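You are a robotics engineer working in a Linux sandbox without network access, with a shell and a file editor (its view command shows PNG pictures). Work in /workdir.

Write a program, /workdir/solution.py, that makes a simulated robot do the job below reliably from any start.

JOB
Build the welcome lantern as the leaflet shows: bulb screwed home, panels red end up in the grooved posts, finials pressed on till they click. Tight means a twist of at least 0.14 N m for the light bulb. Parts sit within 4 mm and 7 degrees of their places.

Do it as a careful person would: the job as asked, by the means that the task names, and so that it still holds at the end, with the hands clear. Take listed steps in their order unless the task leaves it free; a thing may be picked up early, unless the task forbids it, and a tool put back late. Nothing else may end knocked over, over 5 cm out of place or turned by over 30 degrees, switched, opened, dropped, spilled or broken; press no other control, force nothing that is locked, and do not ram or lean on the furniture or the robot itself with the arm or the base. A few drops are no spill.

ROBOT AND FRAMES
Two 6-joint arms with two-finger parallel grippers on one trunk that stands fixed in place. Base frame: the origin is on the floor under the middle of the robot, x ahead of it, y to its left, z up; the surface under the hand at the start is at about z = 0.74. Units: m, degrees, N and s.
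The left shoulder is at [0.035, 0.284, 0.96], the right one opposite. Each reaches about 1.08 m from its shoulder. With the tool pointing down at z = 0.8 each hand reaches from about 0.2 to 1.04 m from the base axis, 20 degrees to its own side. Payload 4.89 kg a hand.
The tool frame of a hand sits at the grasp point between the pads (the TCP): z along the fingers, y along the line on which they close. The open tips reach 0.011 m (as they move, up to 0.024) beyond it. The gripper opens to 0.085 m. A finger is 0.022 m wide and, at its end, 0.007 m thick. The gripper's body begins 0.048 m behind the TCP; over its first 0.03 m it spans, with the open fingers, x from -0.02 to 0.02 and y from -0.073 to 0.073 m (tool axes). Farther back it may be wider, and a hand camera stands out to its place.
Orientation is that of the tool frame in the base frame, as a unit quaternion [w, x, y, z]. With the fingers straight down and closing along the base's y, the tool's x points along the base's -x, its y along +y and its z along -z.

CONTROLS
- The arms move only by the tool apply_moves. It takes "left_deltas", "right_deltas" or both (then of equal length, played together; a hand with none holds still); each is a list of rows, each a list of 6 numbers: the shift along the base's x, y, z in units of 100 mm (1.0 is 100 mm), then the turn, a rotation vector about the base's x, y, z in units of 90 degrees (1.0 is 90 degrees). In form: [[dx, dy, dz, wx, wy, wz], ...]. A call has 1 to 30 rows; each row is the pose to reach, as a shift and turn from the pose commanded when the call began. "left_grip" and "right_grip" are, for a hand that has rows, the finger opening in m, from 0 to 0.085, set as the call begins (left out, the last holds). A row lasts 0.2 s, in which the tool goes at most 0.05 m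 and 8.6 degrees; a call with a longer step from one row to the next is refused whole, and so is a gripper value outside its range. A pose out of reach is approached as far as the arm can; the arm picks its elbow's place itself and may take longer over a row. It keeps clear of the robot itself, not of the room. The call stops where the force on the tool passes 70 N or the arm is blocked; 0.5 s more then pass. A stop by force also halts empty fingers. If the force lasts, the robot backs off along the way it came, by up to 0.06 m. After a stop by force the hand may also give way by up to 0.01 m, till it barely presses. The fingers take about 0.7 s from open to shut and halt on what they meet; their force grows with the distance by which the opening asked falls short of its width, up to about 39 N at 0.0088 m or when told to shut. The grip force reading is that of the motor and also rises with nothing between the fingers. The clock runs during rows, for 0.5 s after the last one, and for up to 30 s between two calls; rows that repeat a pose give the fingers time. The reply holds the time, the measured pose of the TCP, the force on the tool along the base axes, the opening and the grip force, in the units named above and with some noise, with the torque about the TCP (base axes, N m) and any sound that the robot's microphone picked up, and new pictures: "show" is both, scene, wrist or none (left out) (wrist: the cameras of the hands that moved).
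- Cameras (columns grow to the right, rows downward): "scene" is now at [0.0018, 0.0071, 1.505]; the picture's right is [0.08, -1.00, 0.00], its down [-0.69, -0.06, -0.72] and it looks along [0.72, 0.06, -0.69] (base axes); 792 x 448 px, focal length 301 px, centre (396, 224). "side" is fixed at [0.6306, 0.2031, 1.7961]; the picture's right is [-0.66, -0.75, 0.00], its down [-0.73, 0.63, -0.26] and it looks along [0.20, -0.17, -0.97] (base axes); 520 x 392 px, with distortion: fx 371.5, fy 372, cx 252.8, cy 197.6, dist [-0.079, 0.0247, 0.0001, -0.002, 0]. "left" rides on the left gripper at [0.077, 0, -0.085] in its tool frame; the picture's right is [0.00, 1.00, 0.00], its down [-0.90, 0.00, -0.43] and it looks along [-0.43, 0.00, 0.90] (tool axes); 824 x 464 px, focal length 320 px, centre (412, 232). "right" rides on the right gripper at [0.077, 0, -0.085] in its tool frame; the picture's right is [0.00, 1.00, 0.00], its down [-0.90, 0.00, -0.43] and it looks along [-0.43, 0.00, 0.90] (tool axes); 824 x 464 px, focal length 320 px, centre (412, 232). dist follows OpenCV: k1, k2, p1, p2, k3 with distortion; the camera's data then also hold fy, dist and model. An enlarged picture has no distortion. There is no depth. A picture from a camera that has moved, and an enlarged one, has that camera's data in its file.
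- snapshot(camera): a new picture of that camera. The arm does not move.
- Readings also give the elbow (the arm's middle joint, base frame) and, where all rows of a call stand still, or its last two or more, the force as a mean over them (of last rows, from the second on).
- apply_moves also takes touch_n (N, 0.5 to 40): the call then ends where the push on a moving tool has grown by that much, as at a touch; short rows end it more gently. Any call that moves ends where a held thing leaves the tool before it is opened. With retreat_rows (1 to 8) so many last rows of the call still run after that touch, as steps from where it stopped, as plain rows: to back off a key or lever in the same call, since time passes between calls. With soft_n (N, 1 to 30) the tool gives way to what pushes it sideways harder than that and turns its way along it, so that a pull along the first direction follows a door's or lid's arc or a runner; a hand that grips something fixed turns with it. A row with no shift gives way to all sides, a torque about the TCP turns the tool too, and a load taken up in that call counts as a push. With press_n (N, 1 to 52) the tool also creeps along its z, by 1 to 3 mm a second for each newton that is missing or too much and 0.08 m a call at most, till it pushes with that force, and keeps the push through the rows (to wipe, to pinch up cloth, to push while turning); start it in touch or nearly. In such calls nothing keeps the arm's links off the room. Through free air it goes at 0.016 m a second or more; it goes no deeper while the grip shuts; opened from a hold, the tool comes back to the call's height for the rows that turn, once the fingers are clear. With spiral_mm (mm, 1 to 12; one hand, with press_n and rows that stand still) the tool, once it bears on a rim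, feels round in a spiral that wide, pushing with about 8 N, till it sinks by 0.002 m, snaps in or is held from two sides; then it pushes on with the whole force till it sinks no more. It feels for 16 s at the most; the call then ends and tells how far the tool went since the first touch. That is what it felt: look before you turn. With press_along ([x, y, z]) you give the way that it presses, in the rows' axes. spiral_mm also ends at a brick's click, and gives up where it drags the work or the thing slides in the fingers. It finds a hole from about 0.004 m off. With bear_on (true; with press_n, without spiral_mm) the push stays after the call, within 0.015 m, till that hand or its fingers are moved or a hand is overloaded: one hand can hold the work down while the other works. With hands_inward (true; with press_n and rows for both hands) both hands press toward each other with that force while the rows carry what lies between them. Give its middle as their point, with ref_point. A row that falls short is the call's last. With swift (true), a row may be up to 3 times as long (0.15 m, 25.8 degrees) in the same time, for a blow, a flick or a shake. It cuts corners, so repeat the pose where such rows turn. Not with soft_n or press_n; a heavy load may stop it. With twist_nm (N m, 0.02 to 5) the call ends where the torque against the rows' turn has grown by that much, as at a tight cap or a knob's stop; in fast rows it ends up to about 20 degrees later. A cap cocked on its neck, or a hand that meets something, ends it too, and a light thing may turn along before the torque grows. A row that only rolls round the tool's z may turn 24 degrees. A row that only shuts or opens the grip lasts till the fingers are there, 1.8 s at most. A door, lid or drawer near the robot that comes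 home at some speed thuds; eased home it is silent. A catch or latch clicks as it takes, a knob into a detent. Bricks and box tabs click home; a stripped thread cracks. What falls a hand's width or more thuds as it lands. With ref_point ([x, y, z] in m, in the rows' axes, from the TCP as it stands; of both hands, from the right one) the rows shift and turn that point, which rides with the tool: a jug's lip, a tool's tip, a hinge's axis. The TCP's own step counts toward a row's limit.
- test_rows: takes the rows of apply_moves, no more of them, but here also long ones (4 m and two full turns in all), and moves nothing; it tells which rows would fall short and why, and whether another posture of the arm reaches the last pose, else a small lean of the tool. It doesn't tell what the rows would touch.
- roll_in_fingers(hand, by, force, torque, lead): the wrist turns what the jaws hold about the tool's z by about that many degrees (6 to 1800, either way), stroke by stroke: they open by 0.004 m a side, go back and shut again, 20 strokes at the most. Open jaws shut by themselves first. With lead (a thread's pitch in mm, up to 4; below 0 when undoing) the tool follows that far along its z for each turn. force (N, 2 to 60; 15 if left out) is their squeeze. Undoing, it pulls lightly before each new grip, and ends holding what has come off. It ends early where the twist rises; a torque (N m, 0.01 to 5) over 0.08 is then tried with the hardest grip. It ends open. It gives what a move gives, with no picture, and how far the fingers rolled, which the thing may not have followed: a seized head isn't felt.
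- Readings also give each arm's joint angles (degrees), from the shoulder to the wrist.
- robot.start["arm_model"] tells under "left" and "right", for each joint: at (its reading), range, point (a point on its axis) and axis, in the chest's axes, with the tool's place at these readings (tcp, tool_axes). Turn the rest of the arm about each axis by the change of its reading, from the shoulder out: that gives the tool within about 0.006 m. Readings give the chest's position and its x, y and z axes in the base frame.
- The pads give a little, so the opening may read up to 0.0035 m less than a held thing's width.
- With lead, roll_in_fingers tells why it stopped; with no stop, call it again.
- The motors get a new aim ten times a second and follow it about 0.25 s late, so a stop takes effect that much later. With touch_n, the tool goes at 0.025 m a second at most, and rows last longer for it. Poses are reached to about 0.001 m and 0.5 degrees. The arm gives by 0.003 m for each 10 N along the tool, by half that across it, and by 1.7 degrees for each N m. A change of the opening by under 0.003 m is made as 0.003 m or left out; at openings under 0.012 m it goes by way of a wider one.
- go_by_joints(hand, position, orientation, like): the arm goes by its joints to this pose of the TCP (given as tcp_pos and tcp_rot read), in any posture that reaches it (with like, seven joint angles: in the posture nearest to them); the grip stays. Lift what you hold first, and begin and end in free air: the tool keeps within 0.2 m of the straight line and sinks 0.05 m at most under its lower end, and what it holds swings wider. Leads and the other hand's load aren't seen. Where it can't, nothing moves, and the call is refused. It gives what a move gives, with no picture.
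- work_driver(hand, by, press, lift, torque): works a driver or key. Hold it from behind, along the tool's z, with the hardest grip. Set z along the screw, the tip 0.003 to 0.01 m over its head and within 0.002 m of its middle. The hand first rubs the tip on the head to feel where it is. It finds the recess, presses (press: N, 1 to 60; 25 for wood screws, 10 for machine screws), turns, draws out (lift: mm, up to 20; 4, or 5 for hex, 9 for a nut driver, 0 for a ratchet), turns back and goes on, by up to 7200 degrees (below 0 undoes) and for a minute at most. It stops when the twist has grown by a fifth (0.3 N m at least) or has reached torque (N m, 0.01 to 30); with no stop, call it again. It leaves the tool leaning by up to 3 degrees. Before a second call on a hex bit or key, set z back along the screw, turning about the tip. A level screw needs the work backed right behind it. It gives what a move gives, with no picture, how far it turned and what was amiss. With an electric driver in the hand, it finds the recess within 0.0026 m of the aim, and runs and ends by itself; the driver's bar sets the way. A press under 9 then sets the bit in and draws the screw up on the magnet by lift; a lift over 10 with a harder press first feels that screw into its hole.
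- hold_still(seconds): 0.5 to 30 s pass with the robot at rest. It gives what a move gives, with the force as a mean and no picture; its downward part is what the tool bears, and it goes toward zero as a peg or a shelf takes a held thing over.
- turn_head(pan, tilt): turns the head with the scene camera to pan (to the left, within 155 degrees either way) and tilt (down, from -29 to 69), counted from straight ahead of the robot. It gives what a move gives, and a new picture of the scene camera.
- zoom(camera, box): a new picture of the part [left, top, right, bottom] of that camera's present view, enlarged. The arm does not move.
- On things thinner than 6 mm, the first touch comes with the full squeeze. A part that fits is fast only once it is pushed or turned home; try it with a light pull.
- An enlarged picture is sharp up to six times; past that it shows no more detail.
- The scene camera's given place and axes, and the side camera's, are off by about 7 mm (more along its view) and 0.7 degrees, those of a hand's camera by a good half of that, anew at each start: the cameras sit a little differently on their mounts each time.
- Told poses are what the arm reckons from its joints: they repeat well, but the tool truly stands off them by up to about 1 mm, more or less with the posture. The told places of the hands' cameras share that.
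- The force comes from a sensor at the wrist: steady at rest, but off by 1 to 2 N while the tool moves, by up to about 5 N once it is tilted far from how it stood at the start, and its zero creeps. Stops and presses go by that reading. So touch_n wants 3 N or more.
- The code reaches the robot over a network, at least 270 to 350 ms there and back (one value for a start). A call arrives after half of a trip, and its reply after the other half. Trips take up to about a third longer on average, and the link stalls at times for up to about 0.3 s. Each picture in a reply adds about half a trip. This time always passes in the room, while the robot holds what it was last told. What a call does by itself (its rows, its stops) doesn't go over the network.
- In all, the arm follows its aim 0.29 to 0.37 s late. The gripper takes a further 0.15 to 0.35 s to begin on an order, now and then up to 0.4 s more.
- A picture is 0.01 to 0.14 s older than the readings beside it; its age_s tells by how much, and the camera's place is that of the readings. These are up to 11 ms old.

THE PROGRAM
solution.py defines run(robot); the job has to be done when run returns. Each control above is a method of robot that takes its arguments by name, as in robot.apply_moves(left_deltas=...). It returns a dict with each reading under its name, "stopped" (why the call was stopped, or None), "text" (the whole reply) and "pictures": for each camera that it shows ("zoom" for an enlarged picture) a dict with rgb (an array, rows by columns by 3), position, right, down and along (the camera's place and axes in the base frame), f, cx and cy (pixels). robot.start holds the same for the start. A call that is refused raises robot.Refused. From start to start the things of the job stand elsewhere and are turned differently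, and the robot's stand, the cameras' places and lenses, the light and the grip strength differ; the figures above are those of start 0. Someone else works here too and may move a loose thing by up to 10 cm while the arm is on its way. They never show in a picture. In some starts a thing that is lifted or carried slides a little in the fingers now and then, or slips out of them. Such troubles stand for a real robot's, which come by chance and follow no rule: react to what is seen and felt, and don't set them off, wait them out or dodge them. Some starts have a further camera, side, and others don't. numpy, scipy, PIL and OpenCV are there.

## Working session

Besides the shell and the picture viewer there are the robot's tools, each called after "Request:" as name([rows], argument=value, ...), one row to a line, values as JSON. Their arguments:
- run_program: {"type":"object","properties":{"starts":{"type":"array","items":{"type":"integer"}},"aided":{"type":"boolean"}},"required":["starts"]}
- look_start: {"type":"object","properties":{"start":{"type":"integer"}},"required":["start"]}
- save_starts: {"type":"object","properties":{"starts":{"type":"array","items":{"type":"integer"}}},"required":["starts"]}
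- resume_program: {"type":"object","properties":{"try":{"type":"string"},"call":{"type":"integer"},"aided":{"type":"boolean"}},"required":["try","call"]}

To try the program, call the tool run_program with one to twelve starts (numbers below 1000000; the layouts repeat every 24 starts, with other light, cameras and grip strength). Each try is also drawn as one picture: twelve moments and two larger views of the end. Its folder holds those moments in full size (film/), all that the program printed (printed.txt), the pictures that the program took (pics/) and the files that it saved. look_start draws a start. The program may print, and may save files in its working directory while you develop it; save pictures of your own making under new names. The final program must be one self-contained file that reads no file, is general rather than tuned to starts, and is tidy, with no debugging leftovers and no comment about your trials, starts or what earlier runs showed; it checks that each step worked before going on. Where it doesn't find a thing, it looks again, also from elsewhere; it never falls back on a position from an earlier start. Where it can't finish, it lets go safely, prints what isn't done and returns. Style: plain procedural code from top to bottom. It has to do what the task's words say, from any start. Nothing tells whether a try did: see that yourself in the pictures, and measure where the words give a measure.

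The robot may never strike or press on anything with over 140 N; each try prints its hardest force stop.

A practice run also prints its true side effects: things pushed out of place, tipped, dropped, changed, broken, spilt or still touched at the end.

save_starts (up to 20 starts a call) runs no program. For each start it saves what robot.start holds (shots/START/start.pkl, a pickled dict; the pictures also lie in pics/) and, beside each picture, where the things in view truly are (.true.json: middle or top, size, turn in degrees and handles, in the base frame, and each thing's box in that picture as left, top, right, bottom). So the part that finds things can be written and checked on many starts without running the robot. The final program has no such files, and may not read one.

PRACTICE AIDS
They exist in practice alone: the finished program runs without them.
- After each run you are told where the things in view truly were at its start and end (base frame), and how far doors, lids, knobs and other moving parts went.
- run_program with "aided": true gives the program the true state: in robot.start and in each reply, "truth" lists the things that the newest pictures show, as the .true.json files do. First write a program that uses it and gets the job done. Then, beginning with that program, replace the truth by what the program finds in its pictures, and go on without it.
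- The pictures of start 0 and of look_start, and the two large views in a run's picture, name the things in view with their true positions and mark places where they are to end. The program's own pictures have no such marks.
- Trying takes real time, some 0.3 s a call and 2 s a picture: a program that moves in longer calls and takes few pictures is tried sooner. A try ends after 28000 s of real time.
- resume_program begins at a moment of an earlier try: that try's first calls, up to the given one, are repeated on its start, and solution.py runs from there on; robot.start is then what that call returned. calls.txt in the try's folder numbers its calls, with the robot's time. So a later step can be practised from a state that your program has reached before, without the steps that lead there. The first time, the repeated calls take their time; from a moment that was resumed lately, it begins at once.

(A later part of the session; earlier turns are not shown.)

```bash
cd /workdir && sed -n 200,420p dev/p5_handling.py | grep -v '#D$'; sed -n 204,300p dev/p3_looking.py | grep -v '#D$'
```

```text
def lower(hand, goal):
    """Lowers the hand till it touches; returns how far above the goal that is."""
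    if tool(hand)[2, 3] - goal[2, 3] > 0.035:
        if straight(hand, shift(z=0.01) @ goal, 0.005, rest=0, touch_n=5):
            return tool(hand)[2, 3] - goal[2, 3]
    straight(hand, shift(z=-0.004) @ goal, 0.002, touch_n=4)
    return tool(hand)[2, 3] - goal[2, 3]


def free_spots(name, near, room):
    """Places on the table with that much room round them, nearest to the given point first."""
    grid = np.array([(x, y, TABLE + 0.01) for x in np.arange(0.58, 0.9, 0.01) for y in np.arange(-0.6, 0.61, 0.01)])
    grid = grid[(inland(grid) > (0.07 if name == "base" else 0.11)) & (distance_to_things(grid, [name]) > room)]
    return sorted(grid * [1, 1, 0] + TABLE * Z, key=lambda p: np.linalg.norm(p[:2] - near[:2]))


def set_down(hand, goals, leeway=1.0):
    """Puts what the hand holds at one of the goals, unless it touches down higher than the leeway allows."""
    name = held[hand][0]
    plan = choose(name, goals, 0.015, hands=[hand])
    if plan is None:
        raise Trouble(f"there is no place to put the {kind_of(name)} down")
    P = goals[plan[2]][0]
    above = shift(z=0.025 if name == "base" else 0.015) @ P @ inv(held[hand][1])
    travel(hand, above)
    left = lower(hand, P @ inv(held[hand][1]))
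    if left > leeway:
        straight(hand, shift(z=0.01) @ above, 0.006)
        raise Trouble(f"something lies under the {kind_of(name)}")
    let_go(hand)
    things[name] = P


def open_places(name, rest, avoid):
    """Goals at which a part rests in the open, away from the points to avoid, its top toward the nearer shoulder."""
    kind, goals = kind_of(name), []
    rolls = QUARTERS[::2] if lean(rest) == 0 or kind == "panel" else QUARTERS if kind == "post" else SPINS
    for hand in SIDE:
        spots = free_spots(name, np.array([0.7, 0.3 * SIDE[hand]]), 0.1 if kind in HOLDS else 0.06)
        for spot in itertools.islice((p for p in spots if np.linalg.norm(avoid - p, axis=1).min() > 0.06), 1):
            facing = heading(shoulder(hand) - spot)
            goals += [(shift(*spot) @ turn(Z, facing + a) @ rest @ S, bool(lean(rest)) * (a / 35) ** 2)
                      for a in range(-90, 91, 15) for S in rolls]
    return goals


def caught_in_frame(name):
    """Whether a small part lies in the window of the loose frame."""
    if name not in small_loose_parts() or "frame" not in things or "frame" in mounted:
        return False
    x, y, z = middle(name, inv(things["frame"]) @ things[name])
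    return max(abs(x), abs(y)) < 0.045 and z < 0.012


def lay_aside(name, avoid):
    """Lays a loose part in the open. If it cannot be taken, it is freed from the frame or pushed toward the open."""
    rests = {"frame": RESTING["frame"][1:], "finial": RESTING["finial"]}.get(kind_of(name), RESTING[kind_of(name)][:1])
    goals = [goal for rest in rests for goal in open_places(name, rest, avoid)]
    hand = take(name, lambda: goals, 0.015, askew=True)
    if hand is not None:
        set_down(hand, goals)
    elif caught_in_frame(name):
        lay_aside("frame", avoid)
    else:
        shove(name)


def put_back(hand):
    """Puts a held part where it came from, or in the open. A post does not go back into its narrow hole."""
    name = held[hand][0]
    kind, lantern = kind_of(name), extent("base", now["base was"])
    bad_grips.append(now["taken from"] @ inv(held[hand][1]))
    standing = shift(z=-extent(name, UPRIGHT)[:, 2].min())
    goals = [(P, cost + 10) for P, cost in open_places(name, standing, lantern)]
    if lean(RESTING[kind][0]):
        goals += [(P, cost + 3) for P, cost in open_places(name, RESTING[kind][0], lantern)]
    set_down(hand, goals + [(now["taken from"], 0)] * (kind != "post"))


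def free_places(kind):
    taken = {slot for name, (slot, _) in mounted.items() if kind_of(name) == kind}
    return [(slot, T) for slot, poses in enumerate(PLACES[kind]) if slot not in taken for T in poses]


def bring_over(hand, places):
    """Brings the held part over the place, of those given as (pose, cost), that suits its seat in the fingers best."""
    name, grip = held[hand]
    kind = kind_of(name)
    park(OTHER[hand])
    goals = [(things["base"] @ T, cost) for T, cost in places]
    slack = shift(z=0.0035 if kind == "finial" else 0)
    stay = [np.dot(apart(shift(z=HOVER[kind]) @ P, tool(hand) @ grip), (1, 0.001)) < 0.06 for P, _ in goals]
    plan = choose(name, [(slack @ P, cost - 2 * close) for (P, cost), close in zip(goals, stay)], HOVER[kind], hands=[hand])
    if plan is None:
        raise Trouble(f"the {kind} cannot be brought to its place")
    travel(hand, shift(z=HOVER[kind]) @ goals[plan[2]][0] @ inv(grip))
    return places[plan[2]][0]


def insert(hand, places):
    """Brings the held part to one of these places in the lantern and lets it go there."""
    name = held[hand][0]
    kind = kind_of(name)
    above = shift(z=HOVER[kind])
    place = bring_over(hand, places)
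    for x, y in AIMS:
        for moves in range(3):
            if apart(tool(OTHER[hand]), parked(OTHER[hand]))[0] < 0.02:
                watch(hand)
            measure_held(hand)
            aim = shift(x, y) @ things["base"] @ place @ inv(held[hand][1])
            distance, angle = apart(tool(hand), above @ aim)
            if distance < 0.005 and angle < 3 * (1 + moves):
                break
            place = bring_over(hand, places)
        else:
            continue
        for _ in range(2):
            try:
                straight(hand, above @ aim, 0.005)
                settle(hand, above @ aim)
                left = lower(hand, aim)
                break
            except InTheWay:
                straight(hand, above @ aim, 0.005)
                park(OTHER[hand])
                left = 1
        if left < (0.006 if kind == "finial" else 0.003):
            let_go(hand)
            things[name] = shift(z=max(-left, 0)) @ things[name]
            return
        straight(hand, above @ aim, 0.005)
    raise Trouble(f"the {kind} does not go into its place")


def seat_of(name):
    """The free place in the lantern in which the part sits, as (slot, pose in the base's frame), or None."""
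    kind = kind_of(name)
    for slot, place in free_places(kind):
        offset, angle = difference(things["base"] @ place, things[name])
        if np.linalg.norm(offset[:2]) < 0.003 and abs(offset[2]) < SEATED[kind] and np.linalg.norm(angle) < 9:
            return slot, place
    return None


def check_standing(hand, name):
    """Looks whether a part is where it was let go."""
    points = extent(name, things[name])
    views = [take_picture(h, points) for h in SIDE if h == hand or apart(tool(h), parked(h))[0] > 0.02]
    for view in views:
        del view["around"][name]
    fits = [refine(name, things[name], [view], UPRIGHT, (0.001, 0.001, 0.0005, 1, 1, 1), (10, 6, 3, 3)) for view in views]
    T, share = max(fits, key=lambda fit: fit[1])
    if share < 0.5 or apart(T, things[name])[0] > 0.004:
        del things[name]
        raise Trouble(f"the {kind_of(name)} does not sit in its place")


def note_if_seated(name):
    """Counts the part as mounted if it sits in a free place of the lantern."""
    seat = seat_of(name)
    if seat:
        mounted[name] = seat
        place_base(things["base"])
    return bool(seat)


def mount(name):
    """Puts a part into the lantern. Where no grip leads there, it is first put where it can be taken better."""
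    kind = kind_of(name)
    lantern = extent("base", things["base"])
    if tries[name] > 3 and caught_in_frame(name):
        return lay_aside("frame", lantern)
    if seat_of(name):
        inspect(nearer_hand(name), name)
        if note_if_seated(name):
            return
    places, stopgaps = [(T, 0) for _, T in free_places(kind)], []
    if kind == "post":
        # The far corners come first, so that no post has to be carried over another.
        places = [(T, 15 * (0.7 - apart(things["base"] @ T, things["post rack"])[0])) for T, _ in places]
        # If need be a post goes in with its grooves wrong, to be taken anew and turned.
        stopgaps = [(T @ Q, cost + 4) for T, cost in places for Q in QUARTERS[1:]]
    aims = places + stopgaps * int(lean(things[name]) > 15)
    hand = take(name, lambda: [(things["base"] @ T, cost) for T, cost in aims], HOVER[kind])
    if hand is None:
        return rescue_panel(name) if kind == "panel" else lay_aside(name, lantern)
    insert(hand, places + stopgaps)
    check_standing(hand, name)
    note_if_seated(name)


def watch(hand):
    """Brings the other hand's camera to where it sees the held part, as far as may be along the line of the grip."""
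    name, grip = held[hand]
    T = tool(hand) @ grip
    point = (middle(name, T) + things["base"][:3, 3] + 0.05 * Z) / 2

    def merit(camera):
        sight = unit(camera["told"][:3, 3] - middle(name, T))
        squarely = min(abs(sight @ tool(hand)[:3, 1]), 0.4 if kind_of(name) in ("finial", "ring") else 0.7)
        return (squarely + 1.5 * in_sight(camera, name, T) + 0.7 * in_sight(camera, "base", things["base"])
                - 0.1 * strain(OTHER[hand], camera["tool"])[0] - apart(camera["tool"], tool(OTHER[hand]))[1] / 900)

    cameras = viewpoints(OTHER[hand], point, 0.37, ((32, 0), (44, 0), (56, 0)))
    with contextlib.suppress(InTheWay):
        travel(OTHER[hand], max(cameras, key=merit)["tool"], 0.085)


def fit_base(view, span=0.005):
    B = things["base"]
    return best_fit("base", [turn_about(B, a) for a in (0, -1.5, 1.5)], [view], UPRIGHT,
                    (0.003, 0.003, 0.001, 0, 0, 2), (X, Y), span, 2)


def onto_pin(B, finial, views):
    """The lantern's pose, shifted by as much as the pin under the held finial stands off its place."""
    place = min((B @ poses[0] for poses in PLACES["finial"]), key=lambda T: apart(T, finial)[0])
    views = [dict(view, around={"finial": finial, "frame": B @ mounted["frame"][1]}) for view in views]
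    pin, share = best_fit("pin", [place], views, UPRIGHT, (0.0015, 0.0015, 0.0003, 0, 0, 0), (X, Y), 0.002, 1)
    return shift(*difference(place, pin)[0][:2]) @ B if share > 0.4 else B


def fit_held(hand, views):
    """From pictures of the held part and of the lantern by both cameras: the poses of both, and how well they fit."""
    name, grip = held[hand]
    F = tool(hand)
    (theirs, their_share), (own, own_share) = fit_base(views[2]), fit_base(views[3])
    # The held part may hide so much of the lantern from its own hand's camera that this fit tells nothing.
    own_share *= in_sight(views[3], "base", own) > 0.11
    offset = own[:3, 3] - theirs[:3, 3]
    if min(their_share, own_share) < 0.5 or np.linalg.norm(offset) > 0.004:
        own, offset = own if own_share > their_share else theirs, np.zeros(3)
    B = at(own[:3, 3] * [1, 1, 0] + things["base"][2, 3] * Z, own)

    def cameras(change):
        return [dict(view, pose=shift(*(offset + change) * (view["hand"] != hand)) @ view["pose"],
                     around=dict(view["around"], base=B)) for view in views]

    pivot = F @ shift(z=0.012)
    seats_in_hand, spread = [grip], [0.003, 0.0005, 0.003, 0.5, 3, 0.7]
    if kind_of(name) in BELLY:
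        belly, sideways = shift(z=BELLY[kind_of(name)]), unit(np.cross(grip[1, :3], Z))
        seats_in_hand = [grip @ belly @ turn(sideways, a) @ inv(belly) for a in (0, -5, 5, -10, 10, -15, 15)]
        spread = [0.003, 0.001, 0.003, 3, 3, 3]
    if kind_of(name) in ("post", "panel"):
        seats_in_hand = [inv(F) @ shift(z=-slid) @ F @ grip for slid in (0, 0.015, 0.03)]
    guesses = [pivot @ turn(Y, a) @ inv(pivot) @ F @ G for a in sorted(range(-36, 37, 3), key=abs) for G in seats_in_hand]
    found, _ = best_fit(name, guesses, cameras(0)[:2], F, spread, (F[:3, 0], F[:3, 2]), 0.009, 3 + len(guesses) // 40)

    def posed(values):
        return ({"base": turn_about(shift(*values[6:8]) @ B, values[8]),
                 name: pivot @ nudge(values[:6]) @ inv(pivot) @ found}, cameras(values[9:]))

    values, shares = adjust(["base", name], views, posed, spread + [0.001, 0.001, 1] + [0.0008] * 3, (5, 3, 3))
    poses, cameras = posed(values)
    if kind_of(name) == "finial":
        poses["base"] = onto_pin(poses["base"], poses[name], cameras[:2])
    return poses, shares


def measure_held(hand):
    """Measures, with both hands' cameras, how the part sits in the fingers and where the lantern stands."""
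    name, grip = held[hand]
    lantern = np.vstack([extent(part, things[part]) for part in ["base", *mounted]])
    views = [take_picture(h, points) for points in (extent(name, tool(hand) @ grip), lantern) for h in (OTHER[hand], hand)]
    poses, shares = fit_held(hand, views)
    if shares["base"] < 0.45:
        raise Trouble("the base is not where it was seen")
    place_base(poses["base"])
    if shares[name] > 0.45:
        held[hand] = (name, inv(tool(hand)) @ poses[name])
```

```bash
cd /workdir && grep -n -B6 -A8 "DROPPED" runs/040_start109/log.txt | cut -c1-220; echo; grep -n -A75 "DROPPED finial" runs/040_start117/log.txt | grep -v "still there" | cut -c1-200
```

```text
109-      grooves [[nan, nan, nan, nan], [nan, 1.1, 1.14, nan]] -1.0 1.0
110- 40 t 582 examine post 1 left (0.931 0.351 0.892) yaw 82 lean 0>0 share 0.79 err [0 1 0] yaw 82 tilt 0
111-      grooves [[nan, nan, nan, nan], [1.24, 1.15, nan, nan], [nan, nan, -0.03, nan]] 2.0 1.0
112- 41 t 589 examine post 1 left (0.931 0.352 0.892) yaw 82 lean 0>0 share 0.84 err [0 2 0] yaw 82 tilt 0
113-   grip post 1 left (0.931 0.352 0.888) yaw 82 lean 0>-98 [0.0005 0.0994]
114-   closed on post 1 0.02 28.3 [ 0.  -0.8  0.7] off [-0.0003 -0.0003 -0.0008]
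115:DROPPED post 1 at (0.628 0.062 0.947) yaw -3 lean 0>89
116-TROUBLE post 1 the post was dropped for practice
117-STATE 195 623.2
118-===== search 623.2
119-  still there? base (0.709 -0.001 0.770) yaw -101 lean 0>0 0.86
120-  still there? frame (0.702 0.333 0.762) yaw 102 lean 0>0 0.87
121-  still there? panel rack (0.921 -0.197 0.740) yaw -172 lean 0>0 0.89
122-  still there? post rack (0.937 0.401 0.740) yaw -8 lean 0>0 0.89
123-    cand post 1 (0.929 -0.157 0.910) yaw 177 lean 26>154 merit 0.37 share 0.48 0 err [  16 -569   25] yaw -98 tilt 0

307:DROPPED finial 2 at (0.779 -0.337 0.878) yaw 175 lean 84>177
308-      > apply_moves 1625.9 None ['heard: thud, thud']
309-TROUBLE finial 2 the finial was dropped for practice
310-STATE 635 1635.1
311-===== search 1635.1
315-    cand finial 2 (0.802 0.429 0.748) yaw -171 lean 84>-171 merit 0.82 share 0.74 0 err [0 1 1] yaw -66 tilt 81
316-    cand finial 2 (0.703 -0.162 0.737) yaw 132 lean 6>103 merit 0.82 share 0.67 0 err [0 1 0] yaw 83 tilt 84
317-    cand finial 2 (0.704 -0.171 0.748) yaw 96 lean 84>96 merit 0.81 share 0.69 0 err [-1  3  1] yaw 83 tilt 84
318-    cand finial 2 (0.790 0.436 0.737) yaw 134 lean 36>-108 merit 0.80 share 0.60 0 err [-2  3 -2] yaw -66 tilt 81
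319-    cand finial 2 (0.705 -0.150 0.745) yaw -84 lean 87>-100 merit 0.80 share 0.82 0 err [ 0  1 -3] yaw 83 tilt 84
320-    cand finial 2 (0.702 -0.158 0.759) yaw -52 lean 166>-55 merit 0.80 share 0.82 0 err [ 0  2 -2] yaw 83 tilt 84
321-  found finial 2 (0.705 -0.150 0.745) yaw -84 lean 87>-100 score 1.62 err [ 0  1 -3] yaw 83 tilt 84
322-  found finial 3 (0.801 0.430 0.748) yaw -165 lean 84>-165 merit 0.82 err [0 1 1] yaw -66 tilt 81
323-===== finial 2 1678.7
324-175 t1690 examine finial 2 right (0.705 -0.150 0.748) yaw -97 lean 84>-97 share 0.90 err [0 0 1] yaw 83 tilt 84
325-176 t1695 examine finial 2 right (0.704 -0.150 0.748) yaw -97 lean 84>-97 share 0.86 err [-1  0  1] yaw 83 tilt 84
326-177 t1703 examine finial 2 right (0.704 -0.151 0.748) yaw -97 lean 84>-97 share 0.92 err [-1 -1  1] yaw 83 tilt 84
327-   grip finial 2 right (0.701 -0.178 0.765) yaw -97 lean 60>-97 [0.0012 0.2433]
328-   closed on finial 2 0.0189 28.7 [-0.6  1.1  0.6] off [-0.0003 -0.0002  0.0006]
329-    pin [ 0.8  0.5 -0.2] 0.94
330-181 t1730 held finial 2 left (0.754 -0.064 0.929) yaw 15 lean 1>88 share 0.87 err [1 0 0] yaw -163 tilt 1
331-    in-hand [-1.   0.4  1.1] [1.9 0.4 1.5] base [ 0.5 -0.3] cam [ 0.7 -0.3  0.4] share 0.76
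332-    pin [ 0.7  0.7 -0.2] 0.91
333-185 t1748 held finial 2 left (0.753 -0.066 0.929) yaw 16 lean 0>168 share 0.86 err [ 1 -1  0] yaw -161 tilt 1
334-    in-hand [ 0.4 -0.2  0. ] [ 0.6 -0.2  1.7] base [-0.4  0. ] cam [ 0.  -0.7  0.5] share 0.78
335-   lowered finial 2 left 0.0015 [ 0.9 -1.   1.2] side [ 0.2 -0.2  1.5]
336-186 t1767 seated finial 2 left (0.754 -0.064 0.909) yaw 18 lean 0>-112 share 0.91 err [ 1  1 -1] yaw -159 tilt 0
337-187 t1767 seated finial 2 right (0.753 -0.066 0.910) yaw 18 lean 0>31 share 0.91 err [0 0 0] yaw -159 tilt 0
338-===== search 1767.3
342-  found finial 3 (0.801 0.429 0.748) yaw -168 lean 84>-168 merit 0.83 err [0 1 1] yaw -66 tilt 81
343-    cand finial 4 (0.730 0.076 0.758) yaw 83 lean 80>-15 merit 0.53 share 0.66 0 err [ -12  137 -162] yaw -159 tilt 0
344-    cand finial 4 (0.755 0.077 0.765) yaw 161 lean 87>166 merit 0.50 share 0.61 0 err [  -9  145 -156] yaw -159 tilt 0
345-    cand finial 4 (0.927 0.264 0.764) yaw -55 lean 47>-119 merit 0.49 share 0.53 0 err [ 133 -169   23] yaw -66 tilt 81
346-    cand finial 4 (0.948 0.368 0.757) yaw -91 lean 85>-93 merit 0.47 share 0.64 0 err [157 -70   9] yaw -66 tilt 81
347-    cand finial 4 (0.746 0.071 0.753) yaw -135 lean 2>151 merit 0.46 share 0.58 0 err [  -7  137 -157] yaw -159 tilt 0
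348-    cand finial 4 (0.944 0.346 0.762) yaw 13 lean 109>81 merit 0.45 share 0.66 0 err [156 -69  10] yaw -66 tilt 81
349-  found finial 4 (0.730 0.076 0.758) yaw 83 lean 80>-15 score 1.19 err [ -12  137 -162] yaw -159 tilt 0
350-===== finial 2 fast 1820.0
351-      > apply_moves 1842.1 None ['heard: snap']
352-   pressed finial 2 first touch 0.0006 push 28 now -0.0007 True
353-===== finial 3 1844.4
354-194 t1854 examine finial 3 left (0.803 0.427 0.748) yaw -177 lean 84>-177 share 0.87 err [1 1 1] yaw -66 tilt 81
355-195 t1860 examine finial 3 left (0.802 0.427 0.747) yaw 154 lean 82>-177 share 0.87 err [1 1 0] yaw -66 tilt 81
356-196 t1865 examine finial 3 left (0.803 0.427 0.747) yaw 154 lean 82>-177 share 0.83 err [1 1 0] yaw -66 tilt 81
357-   grip finial 3 left (0.778 0.426 0.768) yaw 3 lean 45>-177 [0.0006 0.0064]
358-   closed on finial 3 0.0189 28.9 [-1.7  0.2 -0.8] off [ 0.0005  0.0007 -0.0002]
359-    pin [-0.1 -0.2 -0. ] 0.89
360-200 t1891 held finial 3 right (0.669 0.066 0.931) yaw -162 lean 1>1 share 0.85 err [0 0 1] yaw 2 tilt 1
361-    in-hand [ 0.6  0.4 -0.9] [-0.4  1.1 -0.4] base [-0.6 -0. ] cam [-0.4  0.8  0.8] share 0.83
362-   lowered finial 3 left 0.0023 [0.3 0.4 0.4] side [ 0.  -0.1  2.3]
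363-201 t1911 seated finial 3 left (0.668 0.066 0.910) yaw -162 lean 0>-128 share 0.83 err [0 1 0] yaw 2 tilt 0
364-202 t1911 seated finial 3 right (0.668 0.064 0.910) yaw -162 lean 1>-128 share 0.88 err [ 0 -1  0] yaw 2 tilt 0
365-===== finial 3 fast 1911.2
366-      > apply_moves 1932.4 None ['heard: snap']
367-   pressed finial 3 first touch 0.0009 push 36 now -0.0008 True
368-===== finial 4 1934.7
369-203 t1946 examine finial 4 left (0.736 0.063 0.758) yaw 86 lean 80>-13 share 0.74 err [  80   -4 -161] yaw 2 tilt 0
370-204 t1954 examine finial 4 left (0.750 0.061 0.758) yaw -93 lean 80>169 share 0.62 err [  70   -2 -161] yaw 2 tilt 0
371-205 t1963 examine finial 4 left (0.750 0.061 0.758) yaw -93 lean 80>169 share 0.00 err [  70   -2 -161] yaw 2 tilt 0
372-TROUBLE finial 4 the finial is not where it was seen
373-STATE 754 1971.3
374-===== search 1971.3
378-    cand finial 4 (0.695 0.091 0.766) yaw 70 lean 86>-12 merit 0.57 share 0.68 0 err [  39   23 -154] yaw 2 tilt 0
379-    cand finial 4 (0.762 0.069 0.758) yaw 165 lean 83>164 merit 0.57 share 0.61 0 err [  82    8 -162] yaw 2 tilt 0
380-    cand finial 4 (0.726 0.077 0.758) yaw -14 lean 86>-10 merit 0.54 share 0.58 0 err [  70   10 -162] yaw 2 tilt 0
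381-    cand finial 4 (0.747 0.082 0.770) yaw -145 lean 128>-53 merit 0.53 share 0.59 0 err [  85   10 -159] yaw 2 tilt 0
382-    cand finial 4 (0.914 0.271 0.770) yaw 113 lean 133>-38 merit 0.50 share 0.52 0 err [ 253  201 -159] yaw 2 tilt 0
```

```bash
cd /workdir && grep -h "closed on" runs/0{38,39,40}_start*/log.txt | awk '{k=$3; w=($4 ~ /^[0-9]$/)?$5:$4; print k, w}' | sort | uniq -c | awk '{printf "%s %s x%s; ", $2,$3,$1}' | fold -w 220; echo; grep -h "^SLIP" runs/0{33,36,37,38,39,40}_start*/log.txt | cut -c1-120; sed -n 170,216p dev/p1_core.py
```

```text
base 0.0247 x1; base 0.0248 x3; base 0.025 x1; base 0.0252 x5; base 0.0255 x2; base 0.0258 x1; base 0.0259 x2; base 0.0263 x2; base 0.0264 x8; base 0.0265 x4; base 0.0267 x2; base 0.0268 x3; base 0.0269 x3; bulb 0.0399 x
6; bulb 0.04 x21; bulb 0.0403 x13; bulb 0.0404 x5; bulb 0.0405 x2; bulb 0.0406 x2; bulb 0.0407 x1; bulb 0.0408 x1; bulb 0.0418 x1; bulb 0.0424 x2; bulb 0.0425 x1; bulb 0.0429 x1; bulb 0.0611 x1; finial 0.0176 x1; finial 
0.018 x1; finial 0.0181 x2; finial 0.0182 x4; finial 0.0183 x12; finial 0.0184 x15; finial 0.0185 x11; finial 0.0186 x5; finial 0.0187 x32; finial 0.0188 x41; finial 0.0189 x65; finial 0.0247 x1; finial 0.0248 x1; finial
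 0.026 x1; finial 0.0325 x1; frame 0.0327 x2; frame 0.0328 x21; frame 0.0329 x7; frame 0.0331 x1; frame 0.0332 x5; frame 0.0333 x1; panel 0.0043 x43; panel 0.0044 x75; panel 0.0045 x16; panel 0.0046 x6; panel 0.017 x1; p
anel 0.0236 x1; panel 0.0245 x1; post 0.0199 x28; post 0.02 x93; post 0.0201 x23; post 0.0202 x4; post 0.0218 x1; ring 0.0443 x5; ring 0.0444 x6; ring 0.0445 x3; ring 0.0449 x1; ring 0.045 x1; ring 0.0459 x1; ring 0.046 
x1; ring 0.0461 x1; ring 0.0462 x1; ring 0.0464 x1; ring 0.0467 x1; ring 0.0468 x4; ring 0.0472 x2; ring 0.0473 x1; ring 0.0476 x4; ring 0.0477 x3; ring 0.0479 x1; ring 0.048 x9; ring 0.0481 x4; ring 0.072 x1; 
SLIP ring at (0.728 0.282 0.813) yaw 49 lean 0>130 after 4.6 s
SLIP panel 3 at (0.864 -0.366 1.015) yaw 1 lean 3>-87 after 4.7 s
SLIP post 1 at (0.670 0.068 1.008) yaw 4 lean 0>-88 after 7.0 s
SLIP panel 4 at (0.774 0.013 1.054) yaw 100 lean 0>145 after 7.0 s
SLIP finial 1 at (0.667 -0.065 0.937) yaw 25 lean 1>139 after 6.6 s
SLIP finial 2 at (0.965 -0.072 0.808) yaw -0 lean 89>75 after 3.9 s
SLIP finial 4 at (1.024 -0.124 0.763) yaw 125 lean 84>121 after 1.8 s
SLIP panel 4 at (0.797 -0.063 1.085) yaw 171 lean 1>-54 after 5.9 s
SLIP finial 3 at (0.719 -0.044 0.792) yaw -94 lean 86>-95 after 4.6 s
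SLIP panel 2 at (0.827 -0.008 1.032) yaw -4 lean 1>-61 after 5.4 s
SLIP post 2 at (0.862 0.157 0.939) yaw 65 lean 0>168 after 4.1 s
SLIP finial 3 at (0.667 -0.277 0.920) yaw -103 lean 82>-109 after 5.1 s
SLIP post 1 at (0.828 0.126 1.045) yaw -29 lean 0>-15 after 6.9 s
SLIP finial 2 at (0.958 -0.195 0.811) yaw -132 lean 93>118 after 4.0 s
SLIP post 3 at (0.675 -0.329 0.774) yaw -133 lean 90>-172 after 1.9 s
SLIP finial 4 at (0.859 -0.027 0.932) yaw -1 lean 7>-93 after 8.1 s
SLIP panel 2 at (0.814 -0.191 0.902) yaw 0 lean 3>-87 after 2.1 s
SLIP frame at (0.719 0.075 0.974) yaw 83 lean 0>-4 after 6.0 s
SLIP base at (0.727 0.005 0.798) yaw 17 lean 0>117 after 4.0 s
SLIP bulb at (0.805 0.143 0.800) yaw 161 lean 72>130 after 4.7 s
SLIP finial 2 at (0.712 -0.306 0.811) yaw -105 lean 81>-153 after 3.4 s
SLIP post 3 at (0.828 0.115 0.947) yaw 153 lean 1>-122 after 8.4 s
SLIP panel 1 at (0.862 -0.201 0.903) yaw 178 lean 3>-86 after 2.0 s
SLIP finial 4 at (0.879 -0.042 0.958) yaw 57 lean 0>31 after 7.1 s
SLIP post 1 at (0.767 0.081 1.020) yaw -39 lean 1>-73 after 6.2 s
SLIP frame at (0.672 0.142 0.895) yaw 176 lean 0>16 after 4.0 s
SLIP finial 2 at (0.696 0.085 0.799) yaw 138 lean 84>137 after 4.4 s
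SLIP panel 4 at (0.797 -0.035 1.059) yaw 70 lean 0>-156 after 6.0 s
SLIP post 3 at (0.872 0.173 0.941) yaw -125 lean 0>-153 after 4.2 s
SLIP finial 3 at (0.717 -0.036 0.813) yaw 136 lean 84>135 after 3.7 s
SLIP finial 2 at (0.771 -0.321 0.854) yaw 25 lean 84>25 after 4.4 s
SLIP panel 2 at (0.886 -0.241 1.001) yaw 24 lean 3>-78 after 4.7 s
SLIP finial 3 at (0.845 0.052 0.792) yaw -8 lean 81>-0 after 3.9 s
    return T, np.stack(points + [(end + bend) / 2, bend, 1.2 * bend - 0.2 * wrist, wrist], 1)


def fingertip(width):
    """How far the fingers reach beyond the TCP at this opening."""
    return np.sqrt(0.0575 ** 2 - (width / 2 - 0.0055) ** 2) - 0.033


@functools.cache
def gripper_balls(width):
    """The gripper and its camera as balls (x, y, z, radius) in the tool frame."""
    tip, y = fingertip(width), width / 2
    half = [(0.0075, y + 0.0035, tip - d, 0.0035) for d in (0.006, 0.013, 0.02, 0.027, 0.034)]
    half += [(0.003, y + 0.0035, tip - 0.0035, 0.0035), (0.01, y + 0.001, tip - 0.001, 0.0014),
             (0.01, y + 0.006, tip - 0.001, 0.0014), (0.002, y + 0.007, tip - 0.018, 0.006),
             (0.002, y + 0.008, tip - 0.03, 0.007), (0.007, y + 0.008, tip - 0.044, 0.012),
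             (0.006, y + 0.023, tip - 0.051, 0.009), (0.004, y / 2 + 0.037, -0.055, 0.014),
             (0.002, y / 4 + 0.043, -0.075, 0.018), (0, 0.015, -0.068, 0.02)]
    balls = [(a * x, b * y, z, r) for x, y, z, r in half for a in (-1, 1) for b in (-1, 1)]
    balls += [(0, 0, z, 0.042) for z in (-0.108, -0.14, -0.17, -0.2)] + [(0, 0, -0.26, 0.05)]
    return np.array(balls + [(0.081, 0, -0.095, 0.027), (0.058, 0, -0.12, 0.02)])


# ---------------------------------------------------------------- the things' bulk

# Boxes (middle, half size) in each kind's own frame. Origins: base and frame, middle of the top face;
# ring and finial, middle of the underside; bulb, middle of the globe; post and panel, middle of the top
# of the body; racks, spacer and leaflet, on the table. The z axis is the one that points up in the lantern.
BULK = {
    "base": [((0, 0, -0.015), (0.075, 0.075, 0.015)), ((0, 0, 0.013), (0.0145, 0.0145, 0.013))],
    "ring": [((0, 0, 0.007), (0.024, 0.024, 0.007))],
    "bulb": [((0, 0, 0), (0.019, 0.019, 0.02)), ((0, 0, -0.035), (0.01, 0.01, 0.015))],
    "post": [((0, 0, -0.065), (0.01, 0.01, 0.065)), ((0, 0, -0.137), (0.007, 0.007, 0.008)),
             ((0, 0, 0.009), (0.0036, 0.0036, 0.009))],
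    "panel": [((0, 0, -0.064), (0.049, 0.002, 0.064))],
    "frame": [((0, 0, -0.004), (0.075, 0.075, 0.004))],
    "finial": [((0, 0, 0.012), (0.0085, 0.0085, 0.012))],
    "post rack": [((0, 0, 0.011), (0.035, 0.125, 0.011))],
    "panel rack": [((0, 0, 0.012), (0.06, 0.1, 0.012))],
    "spacer": [((0, 0, 0.0025), (0.06, 0.006, 0.0025))] + [((x, 0, 0.007), (0.005, 0.06, 0.007)) for x in (-0.058, 0.058)],
    "leaflet": [((0.1, 0, 0.15), (0.1, 0.21, 0.15))],
}


# How thick things are where the fingers take them.
WIDTH = {"base": 0.029, "ring": 0.052, "bulb": 0.041, "post": 0.02, "panel": 0.004, "frame": 0.033, "finial": 0.0185}
```

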